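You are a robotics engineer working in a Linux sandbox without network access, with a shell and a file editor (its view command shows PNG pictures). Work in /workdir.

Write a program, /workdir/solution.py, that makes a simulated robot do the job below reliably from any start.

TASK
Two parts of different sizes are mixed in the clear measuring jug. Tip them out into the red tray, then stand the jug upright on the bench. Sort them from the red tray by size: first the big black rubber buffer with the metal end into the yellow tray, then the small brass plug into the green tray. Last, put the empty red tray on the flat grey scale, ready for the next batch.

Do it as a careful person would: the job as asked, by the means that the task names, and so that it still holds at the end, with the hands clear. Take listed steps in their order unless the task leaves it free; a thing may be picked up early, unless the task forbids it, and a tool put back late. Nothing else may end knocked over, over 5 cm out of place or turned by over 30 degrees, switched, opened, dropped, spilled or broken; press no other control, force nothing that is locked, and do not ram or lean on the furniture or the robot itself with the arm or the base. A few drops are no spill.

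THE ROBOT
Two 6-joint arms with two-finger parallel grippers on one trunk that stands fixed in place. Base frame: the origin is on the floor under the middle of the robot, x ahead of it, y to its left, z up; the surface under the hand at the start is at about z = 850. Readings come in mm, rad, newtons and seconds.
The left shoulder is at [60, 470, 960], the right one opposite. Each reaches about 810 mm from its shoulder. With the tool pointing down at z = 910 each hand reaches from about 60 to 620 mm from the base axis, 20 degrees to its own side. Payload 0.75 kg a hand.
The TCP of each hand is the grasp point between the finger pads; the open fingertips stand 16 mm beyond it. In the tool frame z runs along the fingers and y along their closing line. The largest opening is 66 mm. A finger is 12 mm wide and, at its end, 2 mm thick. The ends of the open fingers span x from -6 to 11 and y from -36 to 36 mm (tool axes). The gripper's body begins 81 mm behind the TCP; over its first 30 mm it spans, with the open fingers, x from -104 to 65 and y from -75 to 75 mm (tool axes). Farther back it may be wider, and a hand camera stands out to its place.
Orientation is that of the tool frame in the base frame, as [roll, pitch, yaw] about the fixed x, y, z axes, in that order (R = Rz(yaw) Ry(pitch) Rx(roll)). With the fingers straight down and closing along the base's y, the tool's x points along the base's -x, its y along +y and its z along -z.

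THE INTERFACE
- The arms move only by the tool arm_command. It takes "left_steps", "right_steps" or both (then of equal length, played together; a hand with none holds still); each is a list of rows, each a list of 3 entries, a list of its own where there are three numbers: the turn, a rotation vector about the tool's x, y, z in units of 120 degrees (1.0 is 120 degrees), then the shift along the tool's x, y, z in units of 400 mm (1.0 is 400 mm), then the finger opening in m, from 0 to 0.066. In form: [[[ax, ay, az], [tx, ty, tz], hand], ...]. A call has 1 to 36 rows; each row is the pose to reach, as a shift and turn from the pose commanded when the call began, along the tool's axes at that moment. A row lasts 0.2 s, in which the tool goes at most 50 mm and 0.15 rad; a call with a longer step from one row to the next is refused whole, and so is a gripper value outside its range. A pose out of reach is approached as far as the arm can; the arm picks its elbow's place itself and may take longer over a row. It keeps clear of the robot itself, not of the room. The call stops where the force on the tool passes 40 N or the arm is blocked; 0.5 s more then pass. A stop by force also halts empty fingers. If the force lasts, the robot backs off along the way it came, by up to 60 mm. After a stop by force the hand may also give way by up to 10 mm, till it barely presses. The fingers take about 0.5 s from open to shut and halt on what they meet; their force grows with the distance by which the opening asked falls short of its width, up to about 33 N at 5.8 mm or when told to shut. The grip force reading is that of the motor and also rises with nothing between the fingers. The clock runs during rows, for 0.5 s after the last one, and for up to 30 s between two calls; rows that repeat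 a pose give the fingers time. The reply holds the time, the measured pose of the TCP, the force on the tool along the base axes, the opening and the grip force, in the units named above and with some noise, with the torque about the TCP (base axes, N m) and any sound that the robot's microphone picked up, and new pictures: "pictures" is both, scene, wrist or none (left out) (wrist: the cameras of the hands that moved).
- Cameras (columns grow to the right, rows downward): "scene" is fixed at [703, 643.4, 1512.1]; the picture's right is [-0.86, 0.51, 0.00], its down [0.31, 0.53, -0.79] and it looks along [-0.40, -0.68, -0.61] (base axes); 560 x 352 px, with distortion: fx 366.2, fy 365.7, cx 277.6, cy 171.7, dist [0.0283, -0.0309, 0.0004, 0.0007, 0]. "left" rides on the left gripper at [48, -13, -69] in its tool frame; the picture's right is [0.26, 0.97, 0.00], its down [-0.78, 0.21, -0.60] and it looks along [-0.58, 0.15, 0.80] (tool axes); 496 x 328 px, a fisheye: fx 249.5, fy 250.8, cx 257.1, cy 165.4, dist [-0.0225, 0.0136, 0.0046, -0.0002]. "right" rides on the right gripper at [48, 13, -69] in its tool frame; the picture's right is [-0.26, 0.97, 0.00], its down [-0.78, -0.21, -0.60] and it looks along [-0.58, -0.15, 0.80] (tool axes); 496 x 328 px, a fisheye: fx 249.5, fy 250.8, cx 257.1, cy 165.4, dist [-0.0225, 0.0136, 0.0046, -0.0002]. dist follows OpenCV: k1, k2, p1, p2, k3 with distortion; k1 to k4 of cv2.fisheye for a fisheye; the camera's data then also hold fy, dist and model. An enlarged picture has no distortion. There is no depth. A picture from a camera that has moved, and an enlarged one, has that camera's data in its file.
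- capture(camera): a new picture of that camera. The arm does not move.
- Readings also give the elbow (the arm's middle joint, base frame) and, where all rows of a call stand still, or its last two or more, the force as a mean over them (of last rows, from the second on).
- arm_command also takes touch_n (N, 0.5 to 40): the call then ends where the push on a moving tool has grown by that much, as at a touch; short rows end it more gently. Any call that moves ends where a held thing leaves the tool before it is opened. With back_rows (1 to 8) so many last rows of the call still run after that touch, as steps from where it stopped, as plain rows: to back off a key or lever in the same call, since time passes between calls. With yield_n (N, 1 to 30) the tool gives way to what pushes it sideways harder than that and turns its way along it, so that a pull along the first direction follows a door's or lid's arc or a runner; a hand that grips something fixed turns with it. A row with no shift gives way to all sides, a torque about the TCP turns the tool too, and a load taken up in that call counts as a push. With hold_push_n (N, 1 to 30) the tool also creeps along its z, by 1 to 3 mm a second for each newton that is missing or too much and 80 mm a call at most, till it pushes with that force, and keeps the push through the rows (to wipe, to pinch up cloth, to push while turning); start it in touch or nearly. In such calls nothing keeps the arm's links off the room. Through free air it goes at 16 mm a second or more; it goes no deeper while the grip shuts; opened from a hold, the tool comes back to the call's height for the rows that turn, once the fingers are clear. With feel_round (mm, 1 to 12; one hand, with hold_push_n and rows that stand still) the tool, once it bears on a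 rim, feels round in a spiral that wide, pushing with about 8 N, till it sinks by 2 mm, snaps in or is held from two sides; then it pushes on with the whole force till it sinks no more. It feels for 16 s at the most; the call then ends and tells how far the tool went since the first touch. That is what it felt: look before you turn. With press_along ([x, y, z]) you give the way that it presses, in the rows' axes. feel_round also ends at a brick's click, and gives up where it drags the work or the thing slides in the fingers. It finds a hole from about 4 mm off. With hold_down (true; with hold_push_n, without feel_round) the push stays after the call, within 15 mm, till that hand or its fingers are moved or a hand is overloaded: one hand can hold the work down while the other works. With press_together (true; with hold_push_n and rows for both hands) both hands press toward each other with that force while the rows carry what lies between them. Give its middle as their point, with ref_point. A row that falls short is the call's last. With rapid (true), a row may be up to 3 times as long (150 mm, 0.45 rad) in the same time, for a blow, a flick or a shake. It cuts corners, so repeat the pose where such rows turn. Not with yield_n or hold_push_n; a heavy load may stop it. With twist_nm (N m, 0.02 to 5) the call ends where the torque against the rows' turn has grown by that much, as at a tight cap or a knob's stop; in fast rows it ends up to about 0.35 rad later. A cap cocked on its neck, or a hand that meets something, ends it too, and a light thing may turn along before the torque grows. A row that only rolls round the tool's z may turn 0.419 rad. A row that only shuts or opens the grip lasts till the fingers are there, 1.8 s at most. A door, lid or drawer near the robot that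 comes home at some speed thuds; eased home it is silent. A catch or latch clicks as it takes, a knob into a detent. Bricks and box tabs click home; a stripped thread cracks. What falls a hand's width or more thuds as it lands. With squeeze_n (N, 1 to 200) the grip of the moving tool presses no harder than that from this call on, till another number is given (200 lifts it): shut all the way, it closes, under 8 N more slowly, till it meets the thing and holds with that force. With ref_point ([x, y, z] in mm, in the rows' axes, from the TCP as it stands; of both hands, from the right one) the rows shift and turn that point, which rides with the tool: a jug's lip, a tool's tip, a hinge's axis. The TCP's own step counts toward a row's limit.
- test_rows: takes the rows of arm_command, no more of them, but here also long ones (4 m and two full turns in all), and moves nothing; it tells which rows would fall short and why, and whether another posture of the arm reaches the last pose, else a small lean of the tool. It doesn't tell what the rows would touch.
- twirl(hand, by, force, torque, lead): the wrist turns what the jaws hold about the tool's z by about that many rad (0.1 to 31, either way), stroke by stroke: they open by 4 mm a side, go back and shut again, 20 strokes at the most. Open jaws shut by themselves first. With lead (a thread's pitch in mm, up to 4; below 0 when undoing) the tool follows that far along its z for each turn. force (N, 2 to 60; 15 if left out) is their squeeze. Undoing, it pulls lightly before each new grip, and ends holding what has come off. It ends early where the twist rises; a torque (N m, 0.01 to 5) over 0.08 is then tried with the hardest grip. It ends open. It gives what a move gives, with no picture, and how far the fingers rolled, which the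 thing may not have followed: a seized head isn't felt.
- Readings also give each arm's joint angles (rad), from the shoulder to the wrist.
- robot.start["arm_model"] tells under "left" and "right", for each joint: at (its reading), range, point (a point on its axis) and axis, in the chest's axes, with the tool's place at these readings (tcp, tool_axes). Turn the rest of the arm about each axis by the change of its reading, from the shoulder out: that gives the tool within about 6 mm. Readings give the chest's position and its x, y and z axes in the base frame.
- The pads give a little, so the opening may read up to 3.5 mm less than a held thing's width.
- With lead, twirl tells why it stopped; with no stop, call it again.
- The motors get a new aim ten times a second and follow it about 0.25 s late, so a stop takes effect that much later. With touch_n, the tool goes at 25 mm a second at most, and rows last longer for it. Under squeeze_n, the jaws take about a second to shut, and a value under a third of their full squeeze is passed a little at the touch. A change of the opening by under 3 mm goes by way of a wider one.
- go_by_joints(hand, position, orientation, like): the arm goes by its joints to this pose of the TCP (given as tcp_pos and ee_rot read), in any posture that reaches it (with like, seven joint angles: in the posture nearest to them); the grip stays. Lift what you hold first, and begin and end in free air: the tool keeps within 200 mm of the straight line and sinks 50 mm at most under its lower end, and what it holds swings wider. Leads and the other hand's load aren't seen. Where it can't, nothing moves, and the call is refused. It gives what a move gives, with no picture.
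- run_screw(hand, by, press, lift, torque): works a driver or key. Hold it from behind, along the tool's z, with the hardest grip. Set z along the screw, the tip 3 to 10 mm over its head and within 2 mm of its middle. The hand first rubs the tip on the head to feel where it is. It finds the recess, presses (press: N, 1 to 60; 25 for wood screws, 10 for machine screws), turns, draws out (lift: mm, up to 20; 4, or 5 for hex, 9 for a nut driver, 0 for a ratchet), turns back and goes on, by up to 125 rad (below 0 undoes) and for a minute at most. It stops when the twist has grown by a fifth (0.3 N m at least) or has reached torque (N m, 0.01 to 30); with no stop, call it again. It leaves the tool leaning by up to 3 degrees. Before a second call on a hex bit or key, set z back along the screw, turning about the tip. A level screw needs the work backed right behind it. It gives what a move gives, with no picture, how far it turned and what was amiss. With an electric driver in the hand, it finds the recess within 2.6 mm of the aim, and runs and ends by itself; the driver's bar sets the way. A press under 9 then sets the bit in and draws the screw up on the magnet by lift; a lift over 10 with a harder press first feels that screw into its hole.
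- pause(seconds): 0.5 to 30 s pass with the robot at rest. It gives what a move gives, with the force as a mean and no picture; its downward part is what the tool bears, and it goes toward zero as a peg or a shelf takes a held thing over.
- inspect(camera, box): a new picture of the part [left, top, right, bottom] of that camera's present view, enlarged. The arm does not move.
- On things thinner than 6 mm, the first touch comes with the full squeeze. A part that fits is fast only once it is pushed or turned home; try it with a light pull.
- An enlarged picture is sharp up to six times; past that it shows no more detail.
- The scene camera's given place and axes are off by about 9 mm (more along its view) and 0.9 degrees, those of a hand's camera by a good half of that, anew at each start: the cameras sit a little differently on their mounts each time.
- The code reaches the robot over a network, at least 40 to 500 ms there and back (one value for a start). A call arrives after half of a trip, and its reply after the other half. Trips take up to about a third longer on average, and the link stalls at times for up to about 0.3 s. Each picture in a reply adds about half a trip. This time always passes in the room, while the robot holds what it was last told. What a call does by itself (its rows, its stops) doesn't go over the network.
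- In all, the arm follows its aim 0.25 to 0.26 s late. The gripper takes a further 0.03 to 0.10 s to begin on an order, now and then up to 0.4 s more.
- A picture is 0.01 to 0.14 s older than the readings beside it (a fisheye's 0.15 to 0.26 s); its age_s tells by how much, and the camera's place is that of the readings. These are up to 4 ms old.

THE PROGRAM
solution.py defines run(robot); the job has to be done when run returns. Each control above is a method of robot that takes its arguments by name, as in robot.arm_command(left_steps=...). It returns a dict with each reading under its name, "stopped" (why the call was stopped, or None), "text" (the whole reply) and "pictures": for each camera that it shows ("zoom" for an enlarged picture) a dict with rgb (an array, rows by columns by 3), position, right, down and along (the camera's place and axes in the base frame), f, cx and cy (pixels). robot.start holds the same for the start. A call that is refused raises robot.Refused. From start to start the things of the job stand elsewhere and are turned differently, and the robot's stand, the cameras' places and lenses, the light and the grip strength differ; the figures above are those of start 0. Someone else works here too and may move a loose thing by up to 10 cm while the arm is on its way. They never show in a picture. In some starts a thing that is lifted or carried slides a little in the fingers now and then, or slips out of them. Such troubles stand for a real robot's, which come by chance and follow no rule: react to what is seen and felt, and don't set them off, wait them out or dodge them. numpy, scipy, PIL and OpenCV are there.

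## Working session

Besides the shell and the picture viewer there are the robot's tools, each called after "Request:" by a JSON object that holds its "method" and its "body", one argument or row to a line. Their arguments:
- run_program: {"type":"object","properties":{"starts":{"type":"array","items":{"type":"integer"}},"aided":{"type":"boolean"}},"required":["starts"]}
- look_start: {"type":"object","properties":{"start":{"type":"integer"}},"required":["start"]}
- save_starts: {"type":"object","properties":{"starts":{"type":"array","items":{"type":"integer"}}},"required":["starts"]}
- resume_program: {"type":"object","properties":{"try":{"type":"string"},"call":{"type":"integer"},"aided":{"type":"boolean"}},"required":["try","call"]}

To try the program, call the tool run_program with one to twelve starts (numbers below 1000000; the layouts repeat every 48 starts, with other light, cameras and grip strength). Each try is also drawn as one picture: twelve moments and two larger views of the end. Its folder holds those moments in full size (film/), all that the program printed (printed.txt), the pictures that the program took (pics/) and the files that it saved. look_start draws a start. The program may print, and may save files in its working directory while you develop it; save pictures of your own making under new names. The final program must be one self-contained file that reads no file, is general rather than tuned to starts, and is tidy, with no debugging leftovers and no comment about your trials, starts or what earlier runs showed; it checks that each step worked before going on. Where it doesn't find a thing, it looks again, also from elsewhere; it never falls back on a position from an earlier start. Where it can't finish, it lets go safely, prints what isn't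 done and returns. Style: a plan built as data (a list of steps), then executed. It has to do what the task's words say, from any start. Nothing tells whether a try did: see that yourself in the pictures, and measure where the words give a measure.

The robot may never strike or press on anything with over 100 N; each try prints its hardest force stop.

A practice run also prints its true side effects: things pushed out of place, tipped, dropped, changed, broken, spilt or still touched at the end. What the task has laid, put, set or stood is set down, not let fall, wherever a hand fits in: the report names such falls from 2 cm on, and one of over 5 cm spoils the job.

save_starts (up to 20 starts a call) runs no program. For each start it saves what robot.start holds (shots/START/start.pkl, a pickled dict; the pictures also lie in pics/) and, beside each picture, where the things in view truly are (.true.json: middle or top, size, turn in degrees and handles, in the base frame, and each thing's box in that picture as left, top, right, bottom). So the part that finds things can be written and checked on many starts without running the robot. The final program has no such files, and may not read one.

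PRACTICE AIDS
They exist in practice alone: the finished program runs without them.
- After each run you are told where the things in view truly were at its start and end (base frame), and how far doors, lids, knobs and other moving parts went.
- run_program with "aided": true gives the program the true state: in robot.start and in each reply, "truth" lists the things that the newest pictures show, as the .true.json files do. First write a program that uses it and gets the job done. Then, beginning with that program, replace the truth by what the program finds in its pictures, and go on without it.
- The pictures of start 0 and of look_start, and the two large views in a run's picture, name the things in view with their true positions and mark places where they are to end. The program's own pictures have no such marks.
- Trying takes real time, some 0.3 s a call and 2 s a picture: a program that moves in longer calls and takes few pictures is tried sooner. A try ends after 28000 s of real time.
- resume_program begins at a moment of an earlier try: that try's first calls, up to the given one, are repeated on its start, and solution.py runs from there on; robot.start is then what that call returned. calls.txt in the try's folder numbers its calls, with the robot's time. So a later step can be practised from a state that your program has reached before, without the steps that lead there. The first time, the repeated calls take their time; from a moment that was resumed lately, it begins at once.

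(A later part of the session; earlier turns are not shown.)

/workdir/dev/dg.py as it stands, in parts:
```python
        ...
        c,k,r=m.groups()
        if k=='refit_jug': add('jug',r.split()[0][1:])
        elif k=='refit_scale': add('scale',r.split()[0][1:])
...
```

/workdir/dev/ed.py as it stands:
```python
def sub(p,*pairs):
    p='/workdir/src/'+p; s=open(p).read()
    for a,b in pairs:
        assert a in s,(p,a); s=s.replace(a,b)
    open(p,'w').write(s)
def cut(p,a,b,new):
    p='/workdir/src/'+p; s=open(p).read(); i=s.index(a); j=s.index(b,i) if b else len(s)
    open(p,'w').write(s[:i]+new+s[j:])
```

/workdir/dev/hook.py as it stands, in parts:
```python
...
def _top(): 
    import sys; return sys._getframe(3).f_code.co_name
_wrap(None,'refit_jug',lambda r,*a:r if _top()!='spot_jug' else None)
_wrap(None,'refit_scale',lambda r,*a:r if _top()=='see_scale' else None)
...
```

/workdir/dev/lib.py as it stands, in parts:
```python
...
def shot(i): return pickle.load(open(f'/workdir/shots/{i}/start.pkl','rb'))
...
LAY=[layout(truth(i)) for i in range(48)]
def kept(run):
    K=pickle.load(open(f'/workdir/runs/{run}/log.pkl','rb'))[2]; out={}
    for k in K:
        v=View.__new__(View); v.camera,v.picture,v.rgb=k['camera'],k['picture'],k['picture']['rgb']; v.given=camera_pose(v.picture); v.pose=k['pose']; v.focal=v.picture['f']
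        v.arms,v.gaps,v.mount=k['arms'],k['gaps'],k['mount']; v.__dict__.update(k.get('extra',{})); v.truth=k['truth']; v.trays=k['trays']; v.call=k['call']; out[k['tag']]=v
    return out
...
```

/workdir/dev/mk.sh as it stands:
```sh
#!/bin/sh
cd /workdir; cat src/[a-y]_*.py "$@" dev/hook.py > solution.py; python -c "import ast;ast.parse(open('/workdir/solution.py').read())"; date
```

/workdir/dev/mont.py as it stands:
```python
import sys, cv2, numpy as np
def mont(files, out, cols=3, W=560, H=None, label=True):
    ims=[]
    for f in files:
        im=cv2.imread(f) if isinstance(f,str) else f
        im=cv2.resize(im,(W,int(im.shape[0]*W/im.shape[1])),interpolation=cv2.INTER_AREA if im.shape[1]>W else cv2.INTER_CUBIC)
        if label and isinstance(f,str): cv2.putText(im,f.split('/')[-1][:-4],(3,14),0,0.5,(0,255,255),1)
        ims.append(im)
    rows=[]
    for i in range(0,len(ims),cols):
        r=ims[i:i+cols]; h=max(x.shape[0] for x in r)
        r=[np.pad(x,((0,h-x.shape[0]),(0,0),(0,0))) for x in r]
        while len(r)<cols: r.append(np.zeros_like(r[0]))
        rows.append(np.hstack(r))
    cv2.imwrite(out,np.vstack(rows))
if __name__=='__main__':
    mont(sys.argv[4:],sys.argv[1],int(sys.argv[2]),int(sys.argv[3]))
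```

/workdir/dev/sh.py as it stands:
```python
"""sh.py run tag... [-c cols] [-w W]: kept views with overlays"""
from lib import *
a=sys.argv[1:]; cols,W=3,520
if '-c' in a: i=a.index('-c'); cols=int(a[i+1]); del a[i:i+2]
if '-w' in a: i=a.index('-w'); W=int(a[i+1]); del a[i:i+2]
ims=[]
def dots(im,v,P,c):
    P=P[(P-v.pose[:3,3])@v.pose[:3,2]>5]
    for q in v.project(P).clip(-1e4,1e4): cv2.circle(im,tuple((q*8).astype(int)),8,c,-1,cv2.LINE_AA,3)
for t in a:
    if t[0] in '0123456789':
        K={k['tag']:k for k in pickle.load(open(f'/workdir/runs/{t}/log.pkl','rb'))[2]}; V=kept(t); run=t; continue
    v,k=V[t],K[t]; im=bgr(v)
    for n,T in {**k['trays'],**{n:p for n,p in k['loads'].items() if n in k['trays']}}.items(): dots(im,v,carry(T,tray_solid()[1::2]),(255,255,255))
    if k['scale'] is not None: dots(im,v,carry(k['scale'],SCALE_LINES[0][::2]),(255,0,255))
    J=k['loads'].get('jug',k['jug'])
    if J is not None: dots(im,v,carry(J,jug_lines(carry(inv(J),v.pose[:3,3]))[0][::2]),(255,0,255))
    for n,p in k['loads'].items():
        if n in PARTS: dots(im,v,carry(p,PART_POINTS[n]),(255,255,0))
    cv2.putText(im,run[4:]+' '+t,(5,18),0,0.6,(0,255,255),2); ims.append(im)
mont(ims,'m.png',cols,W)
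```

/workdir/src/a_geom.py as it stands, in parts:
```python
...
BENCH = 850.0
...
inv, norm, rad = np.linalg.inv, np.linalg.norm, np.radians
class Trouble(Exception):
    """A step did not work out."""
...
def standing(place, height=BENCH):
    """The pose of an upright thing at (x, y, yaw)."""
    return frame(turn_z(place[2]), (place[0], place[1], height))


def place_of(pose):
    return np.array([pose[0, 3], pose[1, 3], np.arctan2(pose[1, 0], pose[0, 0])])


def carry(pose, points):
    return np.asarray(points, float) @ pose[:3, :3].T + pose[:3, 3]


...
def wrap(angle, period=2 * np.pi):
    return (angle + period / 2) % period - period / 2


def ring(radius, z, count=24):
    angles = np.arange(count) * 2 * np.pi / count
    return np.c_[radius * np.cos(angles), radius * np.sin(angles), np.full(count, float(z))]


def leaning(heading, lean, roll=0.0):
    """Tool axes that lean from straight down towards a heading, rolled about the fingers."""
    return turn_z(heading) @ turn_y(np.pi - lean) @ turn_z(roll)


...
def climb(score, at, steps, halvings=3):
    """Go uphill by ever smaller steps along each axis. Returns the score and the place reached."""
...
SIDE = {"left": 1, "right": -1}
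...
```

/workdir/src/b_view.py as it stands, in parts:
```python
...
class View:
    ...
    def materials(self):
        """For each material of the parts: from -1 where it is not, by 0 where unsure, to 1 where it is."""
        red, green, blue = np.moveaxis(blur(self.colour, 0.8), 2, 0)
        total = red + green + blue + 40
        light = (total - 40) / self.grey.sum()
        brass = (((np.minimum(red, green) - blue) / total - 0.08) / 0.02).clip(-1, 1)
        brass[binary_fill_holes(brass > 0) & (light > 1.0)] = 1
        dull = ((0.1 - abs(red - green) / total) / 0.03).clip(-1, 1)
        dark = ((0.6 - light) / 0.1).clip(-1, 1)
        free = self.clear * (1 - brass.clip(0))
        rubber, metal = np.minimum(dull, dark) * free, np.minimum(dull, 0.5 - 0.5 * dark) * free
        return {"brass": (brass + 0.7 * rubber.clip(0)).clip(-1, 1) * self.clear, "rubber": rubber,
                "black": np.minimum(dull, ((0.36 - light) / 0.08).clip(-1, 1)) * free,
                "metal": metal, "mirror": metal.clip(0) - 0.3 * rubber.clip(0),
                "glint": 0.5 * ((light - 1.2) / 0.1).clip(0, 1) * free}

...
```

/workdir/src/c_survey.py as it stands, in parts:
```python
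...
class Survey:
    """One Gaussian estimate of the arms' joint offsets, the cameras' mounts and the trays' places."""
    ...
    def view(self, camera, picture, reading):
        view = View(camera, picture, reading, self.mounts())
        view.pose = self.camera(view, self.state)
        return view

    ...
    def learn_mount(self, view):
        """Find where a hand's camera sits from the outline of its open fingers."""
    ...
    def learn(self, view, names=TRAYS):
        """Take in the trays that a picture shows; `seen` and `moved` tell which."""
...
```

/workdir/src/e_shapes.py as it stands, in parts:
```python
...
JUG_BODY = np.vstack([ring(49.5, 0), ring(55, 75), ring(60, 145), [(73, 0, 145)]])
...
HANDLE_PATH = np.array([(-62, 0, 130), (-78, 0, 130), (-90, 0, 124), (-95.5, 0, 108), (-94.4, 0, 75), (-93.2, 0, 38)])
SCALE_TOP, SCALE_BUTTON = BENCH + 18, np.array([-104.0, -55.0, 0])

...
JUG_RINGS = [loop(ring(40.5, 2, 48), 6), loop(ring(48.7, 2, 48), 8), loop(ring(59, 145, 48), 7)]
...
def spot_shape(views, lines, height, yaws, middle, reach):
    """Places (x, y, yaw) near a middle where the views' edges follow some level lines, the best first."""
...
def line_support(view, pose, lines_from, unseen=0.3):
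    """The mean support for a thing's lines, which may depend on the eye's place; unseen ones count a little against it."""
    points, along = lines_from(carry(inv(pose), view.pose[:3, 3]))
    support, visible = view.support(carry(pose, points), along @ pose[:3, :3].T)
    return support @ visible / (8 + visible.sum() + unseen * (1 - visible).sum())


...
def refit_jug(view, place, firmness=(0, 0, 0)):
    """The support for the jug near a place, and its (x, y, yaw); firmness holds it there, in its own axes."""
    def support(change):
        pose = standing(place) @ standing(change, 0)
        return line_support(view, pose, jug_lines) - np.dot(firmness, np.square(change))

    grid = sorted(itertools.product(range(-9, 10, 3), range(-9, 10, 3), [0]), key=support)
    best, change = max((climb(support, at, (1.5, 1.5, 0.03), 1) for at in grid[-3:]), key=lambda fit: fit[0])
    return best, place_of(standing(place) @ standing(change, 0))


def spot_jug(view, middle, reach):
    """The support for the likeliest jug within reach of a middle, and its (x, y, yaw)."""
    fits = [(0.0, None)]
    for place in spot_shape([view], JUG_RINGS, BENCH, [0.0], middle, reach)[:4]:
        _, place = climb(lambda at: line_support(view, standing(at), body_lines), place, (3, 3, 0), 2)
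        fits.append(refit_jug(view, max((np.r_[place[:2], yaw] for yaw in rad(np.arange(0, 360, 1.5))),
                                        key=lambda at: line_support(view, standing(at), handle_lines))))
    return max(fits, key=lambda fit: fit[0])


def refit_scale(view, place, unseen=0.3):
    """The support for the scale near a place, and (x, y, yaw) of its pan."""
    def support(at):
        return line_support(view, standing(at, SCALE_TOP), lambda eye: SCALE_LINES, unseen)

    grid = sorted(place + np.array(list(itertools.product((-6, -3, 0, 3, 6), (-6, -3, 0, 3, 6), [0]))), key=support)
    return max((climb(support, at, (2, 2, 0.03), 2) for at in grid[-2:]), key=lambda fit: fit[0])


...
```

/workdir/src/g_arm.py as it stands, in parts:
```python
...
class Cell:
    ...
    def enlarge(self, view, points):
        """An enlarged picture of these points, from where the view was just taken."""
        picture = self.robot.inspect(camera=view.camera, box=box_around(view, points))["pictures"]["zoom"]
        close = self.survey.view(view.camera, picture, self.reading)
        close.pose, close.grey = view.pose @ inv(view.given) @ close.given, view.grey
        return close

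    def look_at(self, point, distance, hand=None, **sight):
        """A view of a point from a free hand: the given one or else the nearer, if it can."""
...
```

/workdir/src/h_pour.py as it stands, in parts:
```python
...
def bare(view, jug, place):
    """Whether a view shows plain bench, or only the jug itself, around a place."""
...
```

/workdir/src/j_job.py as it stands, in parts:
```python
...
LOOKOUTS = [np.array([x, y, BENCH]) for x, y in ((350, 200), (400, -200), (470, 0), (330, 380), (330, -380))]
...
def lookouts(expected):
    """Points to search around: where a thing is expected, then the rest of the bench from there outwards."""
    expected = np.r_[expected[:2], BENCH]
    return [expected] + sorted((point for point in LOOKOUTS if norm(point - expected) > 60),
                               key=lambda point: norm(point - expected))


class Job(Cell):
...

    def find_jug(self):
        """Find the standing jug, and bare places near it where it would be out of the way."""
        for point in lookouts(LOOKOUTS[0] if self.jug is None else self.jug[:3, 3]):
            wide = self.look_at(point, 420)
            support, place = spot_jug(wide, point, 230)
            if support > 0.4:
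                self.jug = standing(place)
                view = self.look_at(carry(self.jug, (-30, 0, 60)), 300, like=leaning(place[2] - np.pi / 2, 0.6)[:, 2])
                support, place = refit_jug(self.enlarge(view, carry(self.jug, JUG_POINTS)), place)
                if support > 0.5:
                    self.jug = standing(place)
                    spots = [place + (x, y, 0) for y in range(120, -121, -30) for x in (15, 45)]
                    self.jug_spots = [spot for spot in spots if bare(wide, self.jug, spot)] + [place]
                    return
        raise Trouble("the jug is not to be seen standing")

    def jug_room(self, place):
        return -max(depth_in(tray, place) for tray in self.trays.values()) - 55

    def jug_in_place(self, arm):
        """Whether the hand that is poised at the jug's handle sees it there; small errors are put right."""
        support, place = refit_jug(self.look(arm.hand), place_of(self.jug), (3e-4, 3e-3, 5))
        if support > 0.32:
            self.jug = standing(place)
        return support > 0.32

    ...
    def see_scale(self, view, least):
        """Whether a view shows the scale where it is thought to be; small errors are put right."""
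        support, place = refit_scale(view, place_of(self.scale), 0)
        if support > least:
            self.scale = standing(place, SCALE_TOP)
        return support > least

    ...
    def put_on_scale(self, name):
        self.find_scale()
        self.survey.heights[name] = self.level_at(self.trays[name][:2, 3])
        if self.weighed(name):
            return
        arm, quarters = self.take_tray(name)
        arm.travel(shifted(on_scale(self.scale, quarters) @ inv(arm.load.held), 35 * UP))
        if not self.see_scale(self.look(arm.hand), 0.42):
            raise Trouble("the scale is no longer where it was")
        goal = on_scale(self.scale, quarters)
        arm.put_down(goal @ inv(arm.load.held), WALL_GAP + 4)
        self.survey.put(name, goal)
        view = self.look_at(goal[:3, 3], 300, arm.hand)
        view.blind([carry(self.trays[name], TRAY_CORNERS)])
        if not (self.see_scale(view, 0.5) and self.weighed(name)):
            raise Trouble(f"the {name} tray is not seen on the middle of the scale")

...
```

```bash
cd /workdir/dev; python - <<'E'
from ed import *
sub('b_view.py',('((0.6 - light) / 0.1)','((0.68 - light) / 0.1)'))
E
cat > t30.py <<'E'
from lib import *
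import sys
for i in range(int(sys.argv[1]),48,2):
    s=shot(i); S=Survey(s); ok=[S.learn_mount(S.view(h,s['pictures'][h],s)) for h in SIDE]; seen=[]
    for c in ('scene','left','right'): S.learn(S.view(c,s['pictures'][c],s)); seen.append(''.join(n[0] for n in sorted(S.seen))+('!' if S.moved else ''))
    e=[norm(S.state[S.SLOTS[n]][:2]-LAY[i][n][:2]) for n in S.TRAYS]; a=[abs(np.degrees(wrap(S.state[S.SLOTS[n]][2]-LAY[i][n][2],np.pi))) for n in S.TRAYS]
    print(i,'/'.join(seen),'%.0f %.1f'%(max(e),max(a)),'' if all(ok) else 'MOUNT',end=' | ')
print()
E
(python t30.py 0 & python t30.py 1; wait)
```

```text
1 gry/ry/ 3 0.4  | 3 gry/ry/gr 11 0.4  | 5 gry/ry/gr 7 0.3  | 7 gry/ry/ 4 0.7  | 9 gry/ry/gr 2 0.7  | 11 gry/ry/ 8 0.4  | 13 gry/ry/ 13 0.4  | 15 gry/ry/gr 8 0.3  | 17 gry/ry/ 23 0.7  | 19 gry/ry/gr 10 0.3  | 21 gry/ry/ 4 0.8  | 23 gry/ry/gr 7 1.0  | 25 gry/ry/ 5 0.4  | 27 gry/ry/ 5 0.2  | 29 gry/ry/gr 6 0.4  | 31 gry/ry/gr 11 0.8  | 33 gry/ry/ 7 0.7  | 35 gry/ry/gr 8 0.2  | 37 gry/ry/gr 9 0.3  | 39 gry/ry/gr 8 0.5  | 41 gry/ry/gr 3 0.6  | 43 gy/ry/gr 4 0.7  | 45 gry/ry/ 20 0.9  | 47 gry/ry/ 26 1.2  | 
0 gry/ry/ 8 0.7  | 2 gry/ry/gr 6 0.7  | 4 gry/ry/gr 10 0.2  | 6 gy/ry/gr 8 1.1  | 8 gry/ry/gr 12 0.9  | 10 gry/ry/gr 8 0.7  | 12 gy/ry/ 8 1.2  | 14 gry/ry/ 9 0.2  | 16 gry/ry/ 10 0.6  | 18 gry/ry/gr 4 1.1  | 20 gry/ry/gr 4 0.2  | 22 gy/ry/gr 5 0.5  | 24 gry/ry/ 6 1.3  | 26 gry/ry/gr! 3 0.5  | 28 gry/ry/ 11 0.9  | 30 gry/ry/gr 12 0.8  | 32 gry/ry/gr 10 0.9  | 34 gry/ry/r 14 1.2  | 36 gry/r/gr 11 0.6  | 38 gry/ry/gr 8 0.5  | 40 gry/ry/gr 6 1.0  | 42 gry/y/gr 7 0.5  | 44 gry/ry/gr 10 0.4  | 46 gry/ry/ 4 0.8  | 
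```

```bash
cd /workdir/dev; sed -n 1,16p ../runs/011_start1/notes.txt | cut -c1-120; grep -n -B3 -A3 MOVED ../runs/011_start2/notes.txt | cut -c1-130; tail -12 ../runs/011_start2/notes.txt | cut -c1-130; python sh.py 011_start1 w7 z10 w13 011_start2 w123 w$(grep "refit_scale 0.50" ../runs/011_start2/notes.txt | sed 's/^\[\([0-9]*\)\].*/\1/') 011_start5 w$(grep "refit_scale 0.70" ../runs/011_start5/notes.txt | sed 's/^\[\([0-9]*\)\].*/\1/') -w 520
```

```text
[0] == get_bearings
[3] look scene gry  red [311.6  23.8 -10. ]
[4] look left ry  red [313.4  23.7  -9.9]
[5] look right   red [313.4  23.7  -9.9]
[5] == empty_jug red
[7] look left gry  red [319.6  22.7 -10.1]
[7] spot_jug (0.64 [313.1 299.8   1.8])
[9] look left ry  red [318.1  23.9 -10.3]
[10] refit_jug 0.57 [314.8 301.8   1.9]
[13] look left gy  red [320.2  20.6 -10.4]
[13] refit_jug 0.33 [316.3 294.4   1.8]
[18] follow left touch err [ 0.2  0.5 -1.1]
[19] close_in left err [-1.  -0.8  1.5] gap 4.60
[22] look scene gry  red [319.4  19.3 -10.6]
[24] look scene gry  red [319.2  19.6 -10.7]
[26] look scene gry  red [318.9  18.8 -10.8]
78-[119] put_down left <[549.3  11.  883.4] tilt143 yaw72>
79-[120] look left g  red [284.8   1.2  80. ]
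80-[121] fit_part plug 1 <[565.1   5.3 873.9] tilt54 yaw163> 0.26
81:[123] look left gr MOVED {'green'} red [285.4   4.1  79.9]
82-[124] fit_part plug 1 <[559.3   9.8 871. ] tilt8 yaw-12> 0.66
83-[124] == put_on_scale red
84-[128] look right gry  red [283.8   2.2  79.2]
[132] plan_tray_move (right <[ 3.  58.5 35.5] tilt180 yaw180> 1)
[135] look right r  red [285.3   1.9  79.8]
[140] follow right touch err [0.9 0.9 0.6]
[141] close_in right err [-1.2 -1.1 -0. ] gap 2.20
[144] look right   red [285.3   1.9  79.8]
[144] refit_scale 0.67 [ 415. -203.    0.]
[147] follow right touch err [0.7 0.4 0.6]
[150] put_down right <[ 357.6 -198.8  903.5] tilt180 yaw-90>
[152] look right gr  red [ 415.7 -202.    89.9]
[152] refit_scale 0.50 [ 414.5 -203.     0. ]
[152] == stand_clear
[153] cpu 89.39
```

View /workdir/dev/m.png

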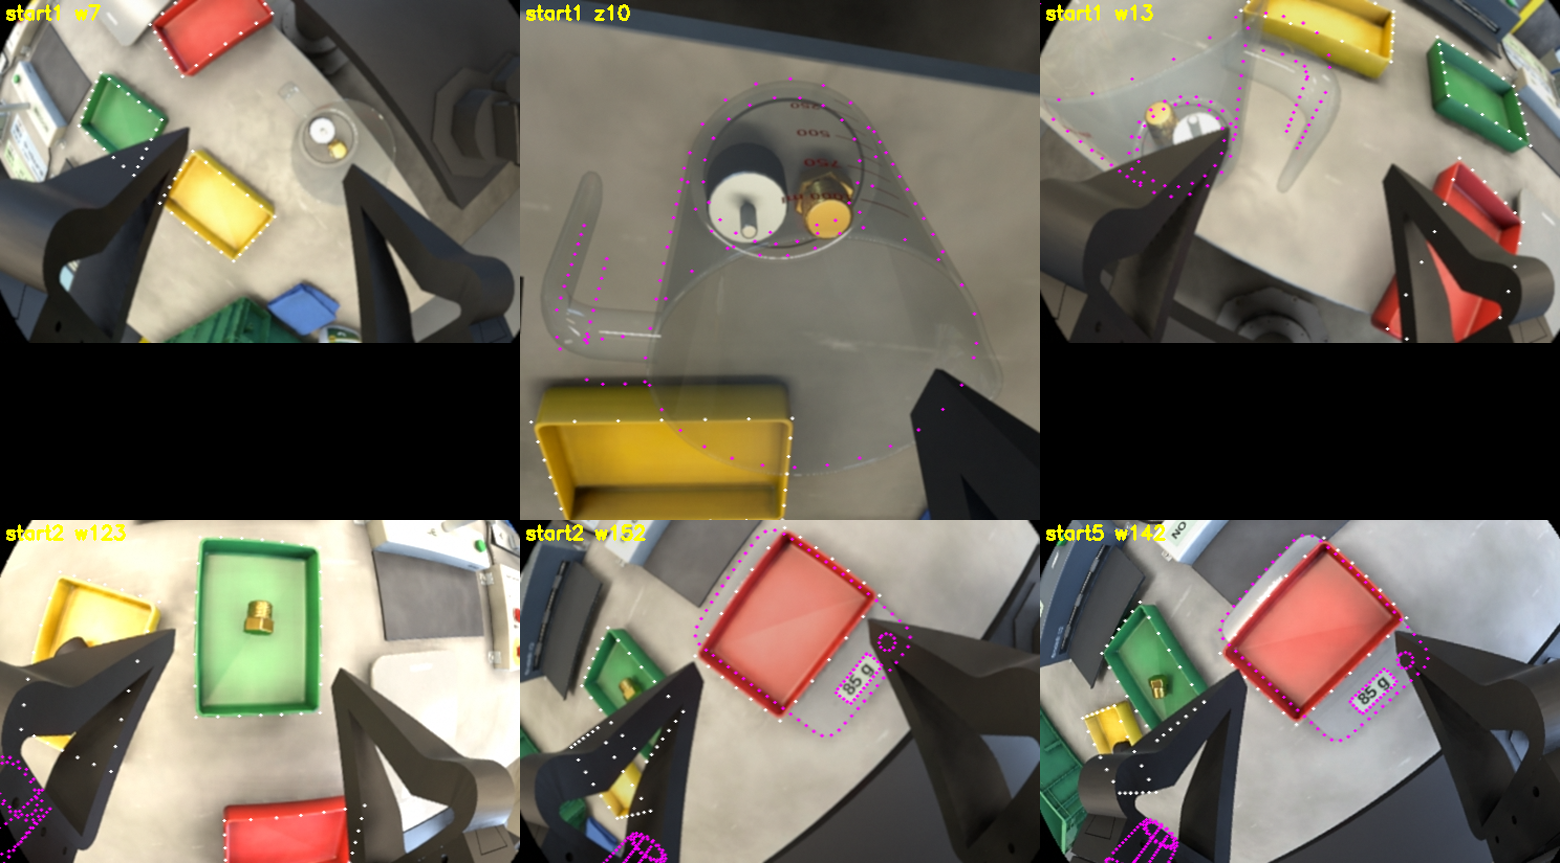

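```bash
cd /workdir/dev; cat > t31.py <<'E'
from lib import *
import re
RUNS=[r.split('/')[-1] for r in sorted(glob.glob('/workdir/runs/009*')+glob.glob('/workdir/runs/01*'))]
def jugviews(run):
    V=kept(run); notes=open(f'/workdir/runs/{run}/notes.txt').read()
    m=re.search(r'\[(\d+)\] spot_jug \((\S+) \[(.*?)\]',notes); r=re.findall(r'\[(\d+)\] refit_jug (\S+) \[(.*?)\]',notes)
    return V['w'+m.group(1)],V['z'+r[0][0]],V['w'+r[1][0]],np.array(m.group(3).split(),float),np.array(r[0][2].split(),float)
if __name__=='__main__':
  for run in RUNS:
    w,z,h,p0,p1=jugviews(run); s=run[4:].ljust(8)
    for v in (w,z,h):
        _,p=climb(lambda at:line_support(v,standing(at),body_lines),p1,(3,3,0),2)
        ys=np.arange(1.0,2.15,0.02); sup=np.array([line_support(v,standing(np.r_[p[:2],y]),handle_lines) for y in ys]); k=sup.argmax()
        far=abs(ys-ys[k])>0.12
        s+=' | b%.2f d(%3.0f,%3.0f) yaw %.2f s%.2f next %.2f'%(line_support(v,standing(p),body_lines),*(p-p1)[:2],ys[k],sup[k],sup[far].max())
    print(s)
E
python t31.py
```

```text
start6   | b0.81 d( -1, -2) yaw 1.58 s0.52 next 0.25 | b0.71 d( -1,  1) yaw 1.62 s0.62 next 0.48 | b0.38 d(  5, -1) yaw 1.64 s0.57 next 0.46
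start0   | b0.68 d( -2,  3) yaw 1.58 s0.38 next 0.38 | b0.67 d(  0,  0) yaw 1.58 s0.61 next 0.25 | b0.47 d( -2, -1) yaw 1.64 s0.68 next 0.45
start19  | b0.78 d(  2,  1) yaw 1.60 s0.56 next 0.30 | b0.67 d(  0,  1) yaw 1.60 s0.58 next 0.10 | b0.41 d(  0, -2) yaw 1.64 s0.66 next 0.45
start31  | b0.80 d(  1, -2) yaw 1.56 s0.71 next 0.28 | b0.68 d( -1,  0) yaw 1.60 s0.63 next 0.23 | b0.56 d( -2, -4) yaw 1.64 s0.73 next 0.53
start4   | b0.83 d(  0, -5) yaw 1.58 s0.55 next 0.45 | b0.71 d(  0,  1) yaw 1.60 s0.63 next 0.10 | b0.38 d(  3,  0) yaw 1.64 s0.66 next 0.66
start0   | b0.67 d( -1,  4) yaw 1.58 s0.44 next 0.41 | b0.66 d(  1,  1) yaw 1.58 s0.61 next 0.24 | b0.45 d( -1,  1) yaw 1.62 s0.70 next 0.30
start1   | b0.74 d( -1, -3) yaw 1.84 s0.37 next 0.21 | b0.69 d(  0, -1) yaw 1.60 s0.67 next 0.48 | b0.18 d(  2,  6) yaw 1.62 s0.29 next 0.27
start19  | b0.78 d(  2,  1) yaw 1.60 s0.59 next 0.32 | b0.67 d(  0,  1) yaw 1.60 s0.57 next 0.09 | b0.39 d(  0, -2) yaw 1.64 s0.68 next 0.40
start2   | b0.63 d(  1,  4) yaw 1.78 s0.17 next 0.16 | b0.58 d( -1,  2) yaw 1.50 s0.47 next 0.17 | b0.43 d( -2, -2) yaw 1.64 s0.59 next 0.45
start31  | b0.80 d(  2, -2) yaw 1.56 s0.71 next 0.31 | b0.69 d(  0,  0) yaw 1.60 s0.64 next 0.21 | b0.43 d(  2,  0) yaw 1.46 s0.59 next 0.43
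start5   | b0.63 d(  4,  2) yaw 1.56 s0.57 next 0.19 | b0.63 d(  1,  0) yaw 1.60 s0.66 next 0.09 | b0.40 d(  0,  0) yaw 1.66 s0.67 next 0.43
```

```bash
cd /workdir/dev; python - <<'E'
from ed import *
cut('e_shapes.py','def spot_jug(','def refit_scale(','''def fit_jug(view, place):
    """The support for the jug near a place, whichever way its handle points, and its (x, y, yaw)."""
    grid = sorted(place + NEARBY, key=lambda at: line_support(view, standing(at), body_lines))
    _, place = climb(lambda at: line_support(view, standing(at), body_lines), grid[-1], (1.5, 1.5, 0), 1)
    turned = [np.r_[place[:2], yaw] for yaw in rad(np.arange(0, 360, 1.5))]
    return refit_jug(view, max(turned, key=lambda at: line_support(view, standing(at), handle_lines)))


def spot_jug(view, middle, reach):
    """The support for the likeliest jug within reach of a middle, and its (x, y, yaw)."""
    places = spot_shape([view], JUG_RINGS, BENCH, [0.0], middle, reach)[:4]
    return max([(0.0, None)] + [fit_jug(view, place) for place in places], key=lambda fit: fit[0])


''')
sub('e_shapes.py',
('''SCALE_TOP, SCALE_BUTTON =''','''NEARBY = np.array(list(itertools.product(range(-9, 10, 3), range(-9, 10, 3), [0])))
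SCALE_TOP, SCALE_BUTTON ='''),
('''    grid = sorted(itertools.product(range(-9, 10, 3), range(-9, 10, 3), [0]), key=support)
''','''    grid = sorted(NEARBY, key=support)
'''),
('''place + np.array(list(itertools.product((-6, -3, 0, 3, 6), (-6, -3, 0, 3, 6), [0])))''','place + NEARBY'))
cut('j_job.py','    def find_jug(','    def jug_room(','''    def measure_jug(self, place):
        """Whether close looks across its handle show the jug standing near a place; its pose is noted."""
        for _ in range(3):
            self.jug, yaw = standing(place), place[2]
            view = self.look_at(carry(self.jug, (-30, 0, 60)), 300, like=leaning(yaw - np.pi / 2, 0.6)[:, 2])
            support, place = fit_jug(self.enlarge(view, carry(self.jug, np.vstack([JUG_BODY, ring(105, 130)]))), place)
            if support < 0.45:
                break
            if support > 0.5 and abs(wrap(place[2] - yaw)) < 0.5:
                self.jug = standing(place)
                return True
        return False

    def find_jug(self):
        """Find the standing jug, and bare places near it where it would be out of the way."""
        for point in lookouts(LOOKOUTS[0] if self.jug is None else self.jug[:3, 3]):
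            view = self.look_at(point, 420)
            support, place = spot_jug(view, point, 230)
            if support > 0.4 and self.measure_jug(place):
                place = place_of(self.jug)
                spots = [place + (x, y, 0) for y in range(120, -121, -30) for x in (15, 45)]
                self.jug_spots = [spot for spot in spots if bare(view, self.jug, spot)] + [place]
                return
        raise Trouble("the jug is not to be seen standing")

''')
sub('j_job.py',('support > 0.32','support > 0.38'),('self.see_scale(view, 0.5) and','self.see_scale(view, 0.42) and'))
s=open('hook.py').read()
s=s.replace("r if _top()!='spot_jug' else None)","r if _top()=='jug_in_place' else None)\n_wrap(None,'fit_jug',lambda r,*a:r if _top()=='measure_jug' else None)")
open('hook.py','w').write(s)
s=open('dg.py').read().replace("if k=='refit_jug'","if k in('refit_jug','fit_jug')"); open('dg.py','w').write(s)
E
cat > t32.py <<'E'
from t31 import *
for run in RUNS:
    w,z,h,p0,p1=jugviews(run); t0=time.time(); a=spot_jug(w,p1,230); t1=time.time(); b=fit_jug(z,a[1]); c=refit_jug(h,b[1],(3e-4,3e-3,5))
    off=max(refit_jug(h,b[1]+d,(3e-4,3e-3,5))[0] for d in ((25,0,0),(-25,0,0),(0,25,0),(0,-25,0),(18,18,0),(-18,18,0),(0,0,.3),(0,0,-.3)))
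    print(run,*('%.2f %s'%x for x in (a,b,c)),'off %.2f'%off,'%.1fs'%(t1-t0))
E
python t32.py
```

```text
009_start6 0.74 [288.05 144.25   1.57] 0.72 [288.09 145.     1.64] 0.40 [291.93 143.76   1.65] off 0.27 2.2s
010_start0 0.63 [382.75 302.3    1.59] 0.68 [384.25 300.07   1.58] 0.56 [382.76 299.3    1.61] off 0.39 2.5s
010_start19 0.75 [324.52 216.4    1.6 ] 0.67 [322.27 217.15   1.6 ] 0.51 [322.37 213.4    1.63] off 0.40 2.1s
010_start31 0.81 [381.55 152.8    1.56] 0.70 [380.8  154.32   1.6 ] 0.64 [380.88 151.32   1.63] off 0.54 1.8s
010_start4 0.78 [318.8  180.8    1.57] 0.72 [318.82 186.8    1.6 ] 0.50 [321.09 186.11   1.63] off 0.38 1.6s
011_start0 0.63 [382.3  302.25   1.59] 0.68 [383.8  300.     1.56] 0.56 [383.04 299.26   1.6 ] off 0.34 2.0s
011_start1 0.64 [314.08 299.97   1.83] 0.72 [314.87 299.97   1.63] 0.52 [315.83 296.27   1.63] off 0.31 1.9s
011_start19 0.75 [324.54 216.4    1.6 ] 0.67 [322.29 217.15   1.6 ] 0.50 [323.12 214.17   1.63] off 0.41 1.8s
011_start2 0.62 [355.   252.45   1.56] 0.58 [354.17 253.16   1.61] 0.52 [354.26 250.91   1.64] off 0.41 1.8s
011_start31 0.81 [382.   153.3    1.57] 0.70 [380.5 154.8   1.6] 0.52 [382.04 153.34   1.58] off 0.43 1.9s
011_start5 0.66 [404.37 198.13   1.56] 0.67 [399.91 198.15   1.61] 0.51 [399.91 198.15   1.64] off 0.40 2.8s
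```

```bash
cd /workdir; sh dev/mk.sh; python -c "import ast;ast.parse(open('solution.py').read())"
```

```text
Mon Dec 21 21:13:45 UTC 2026
```

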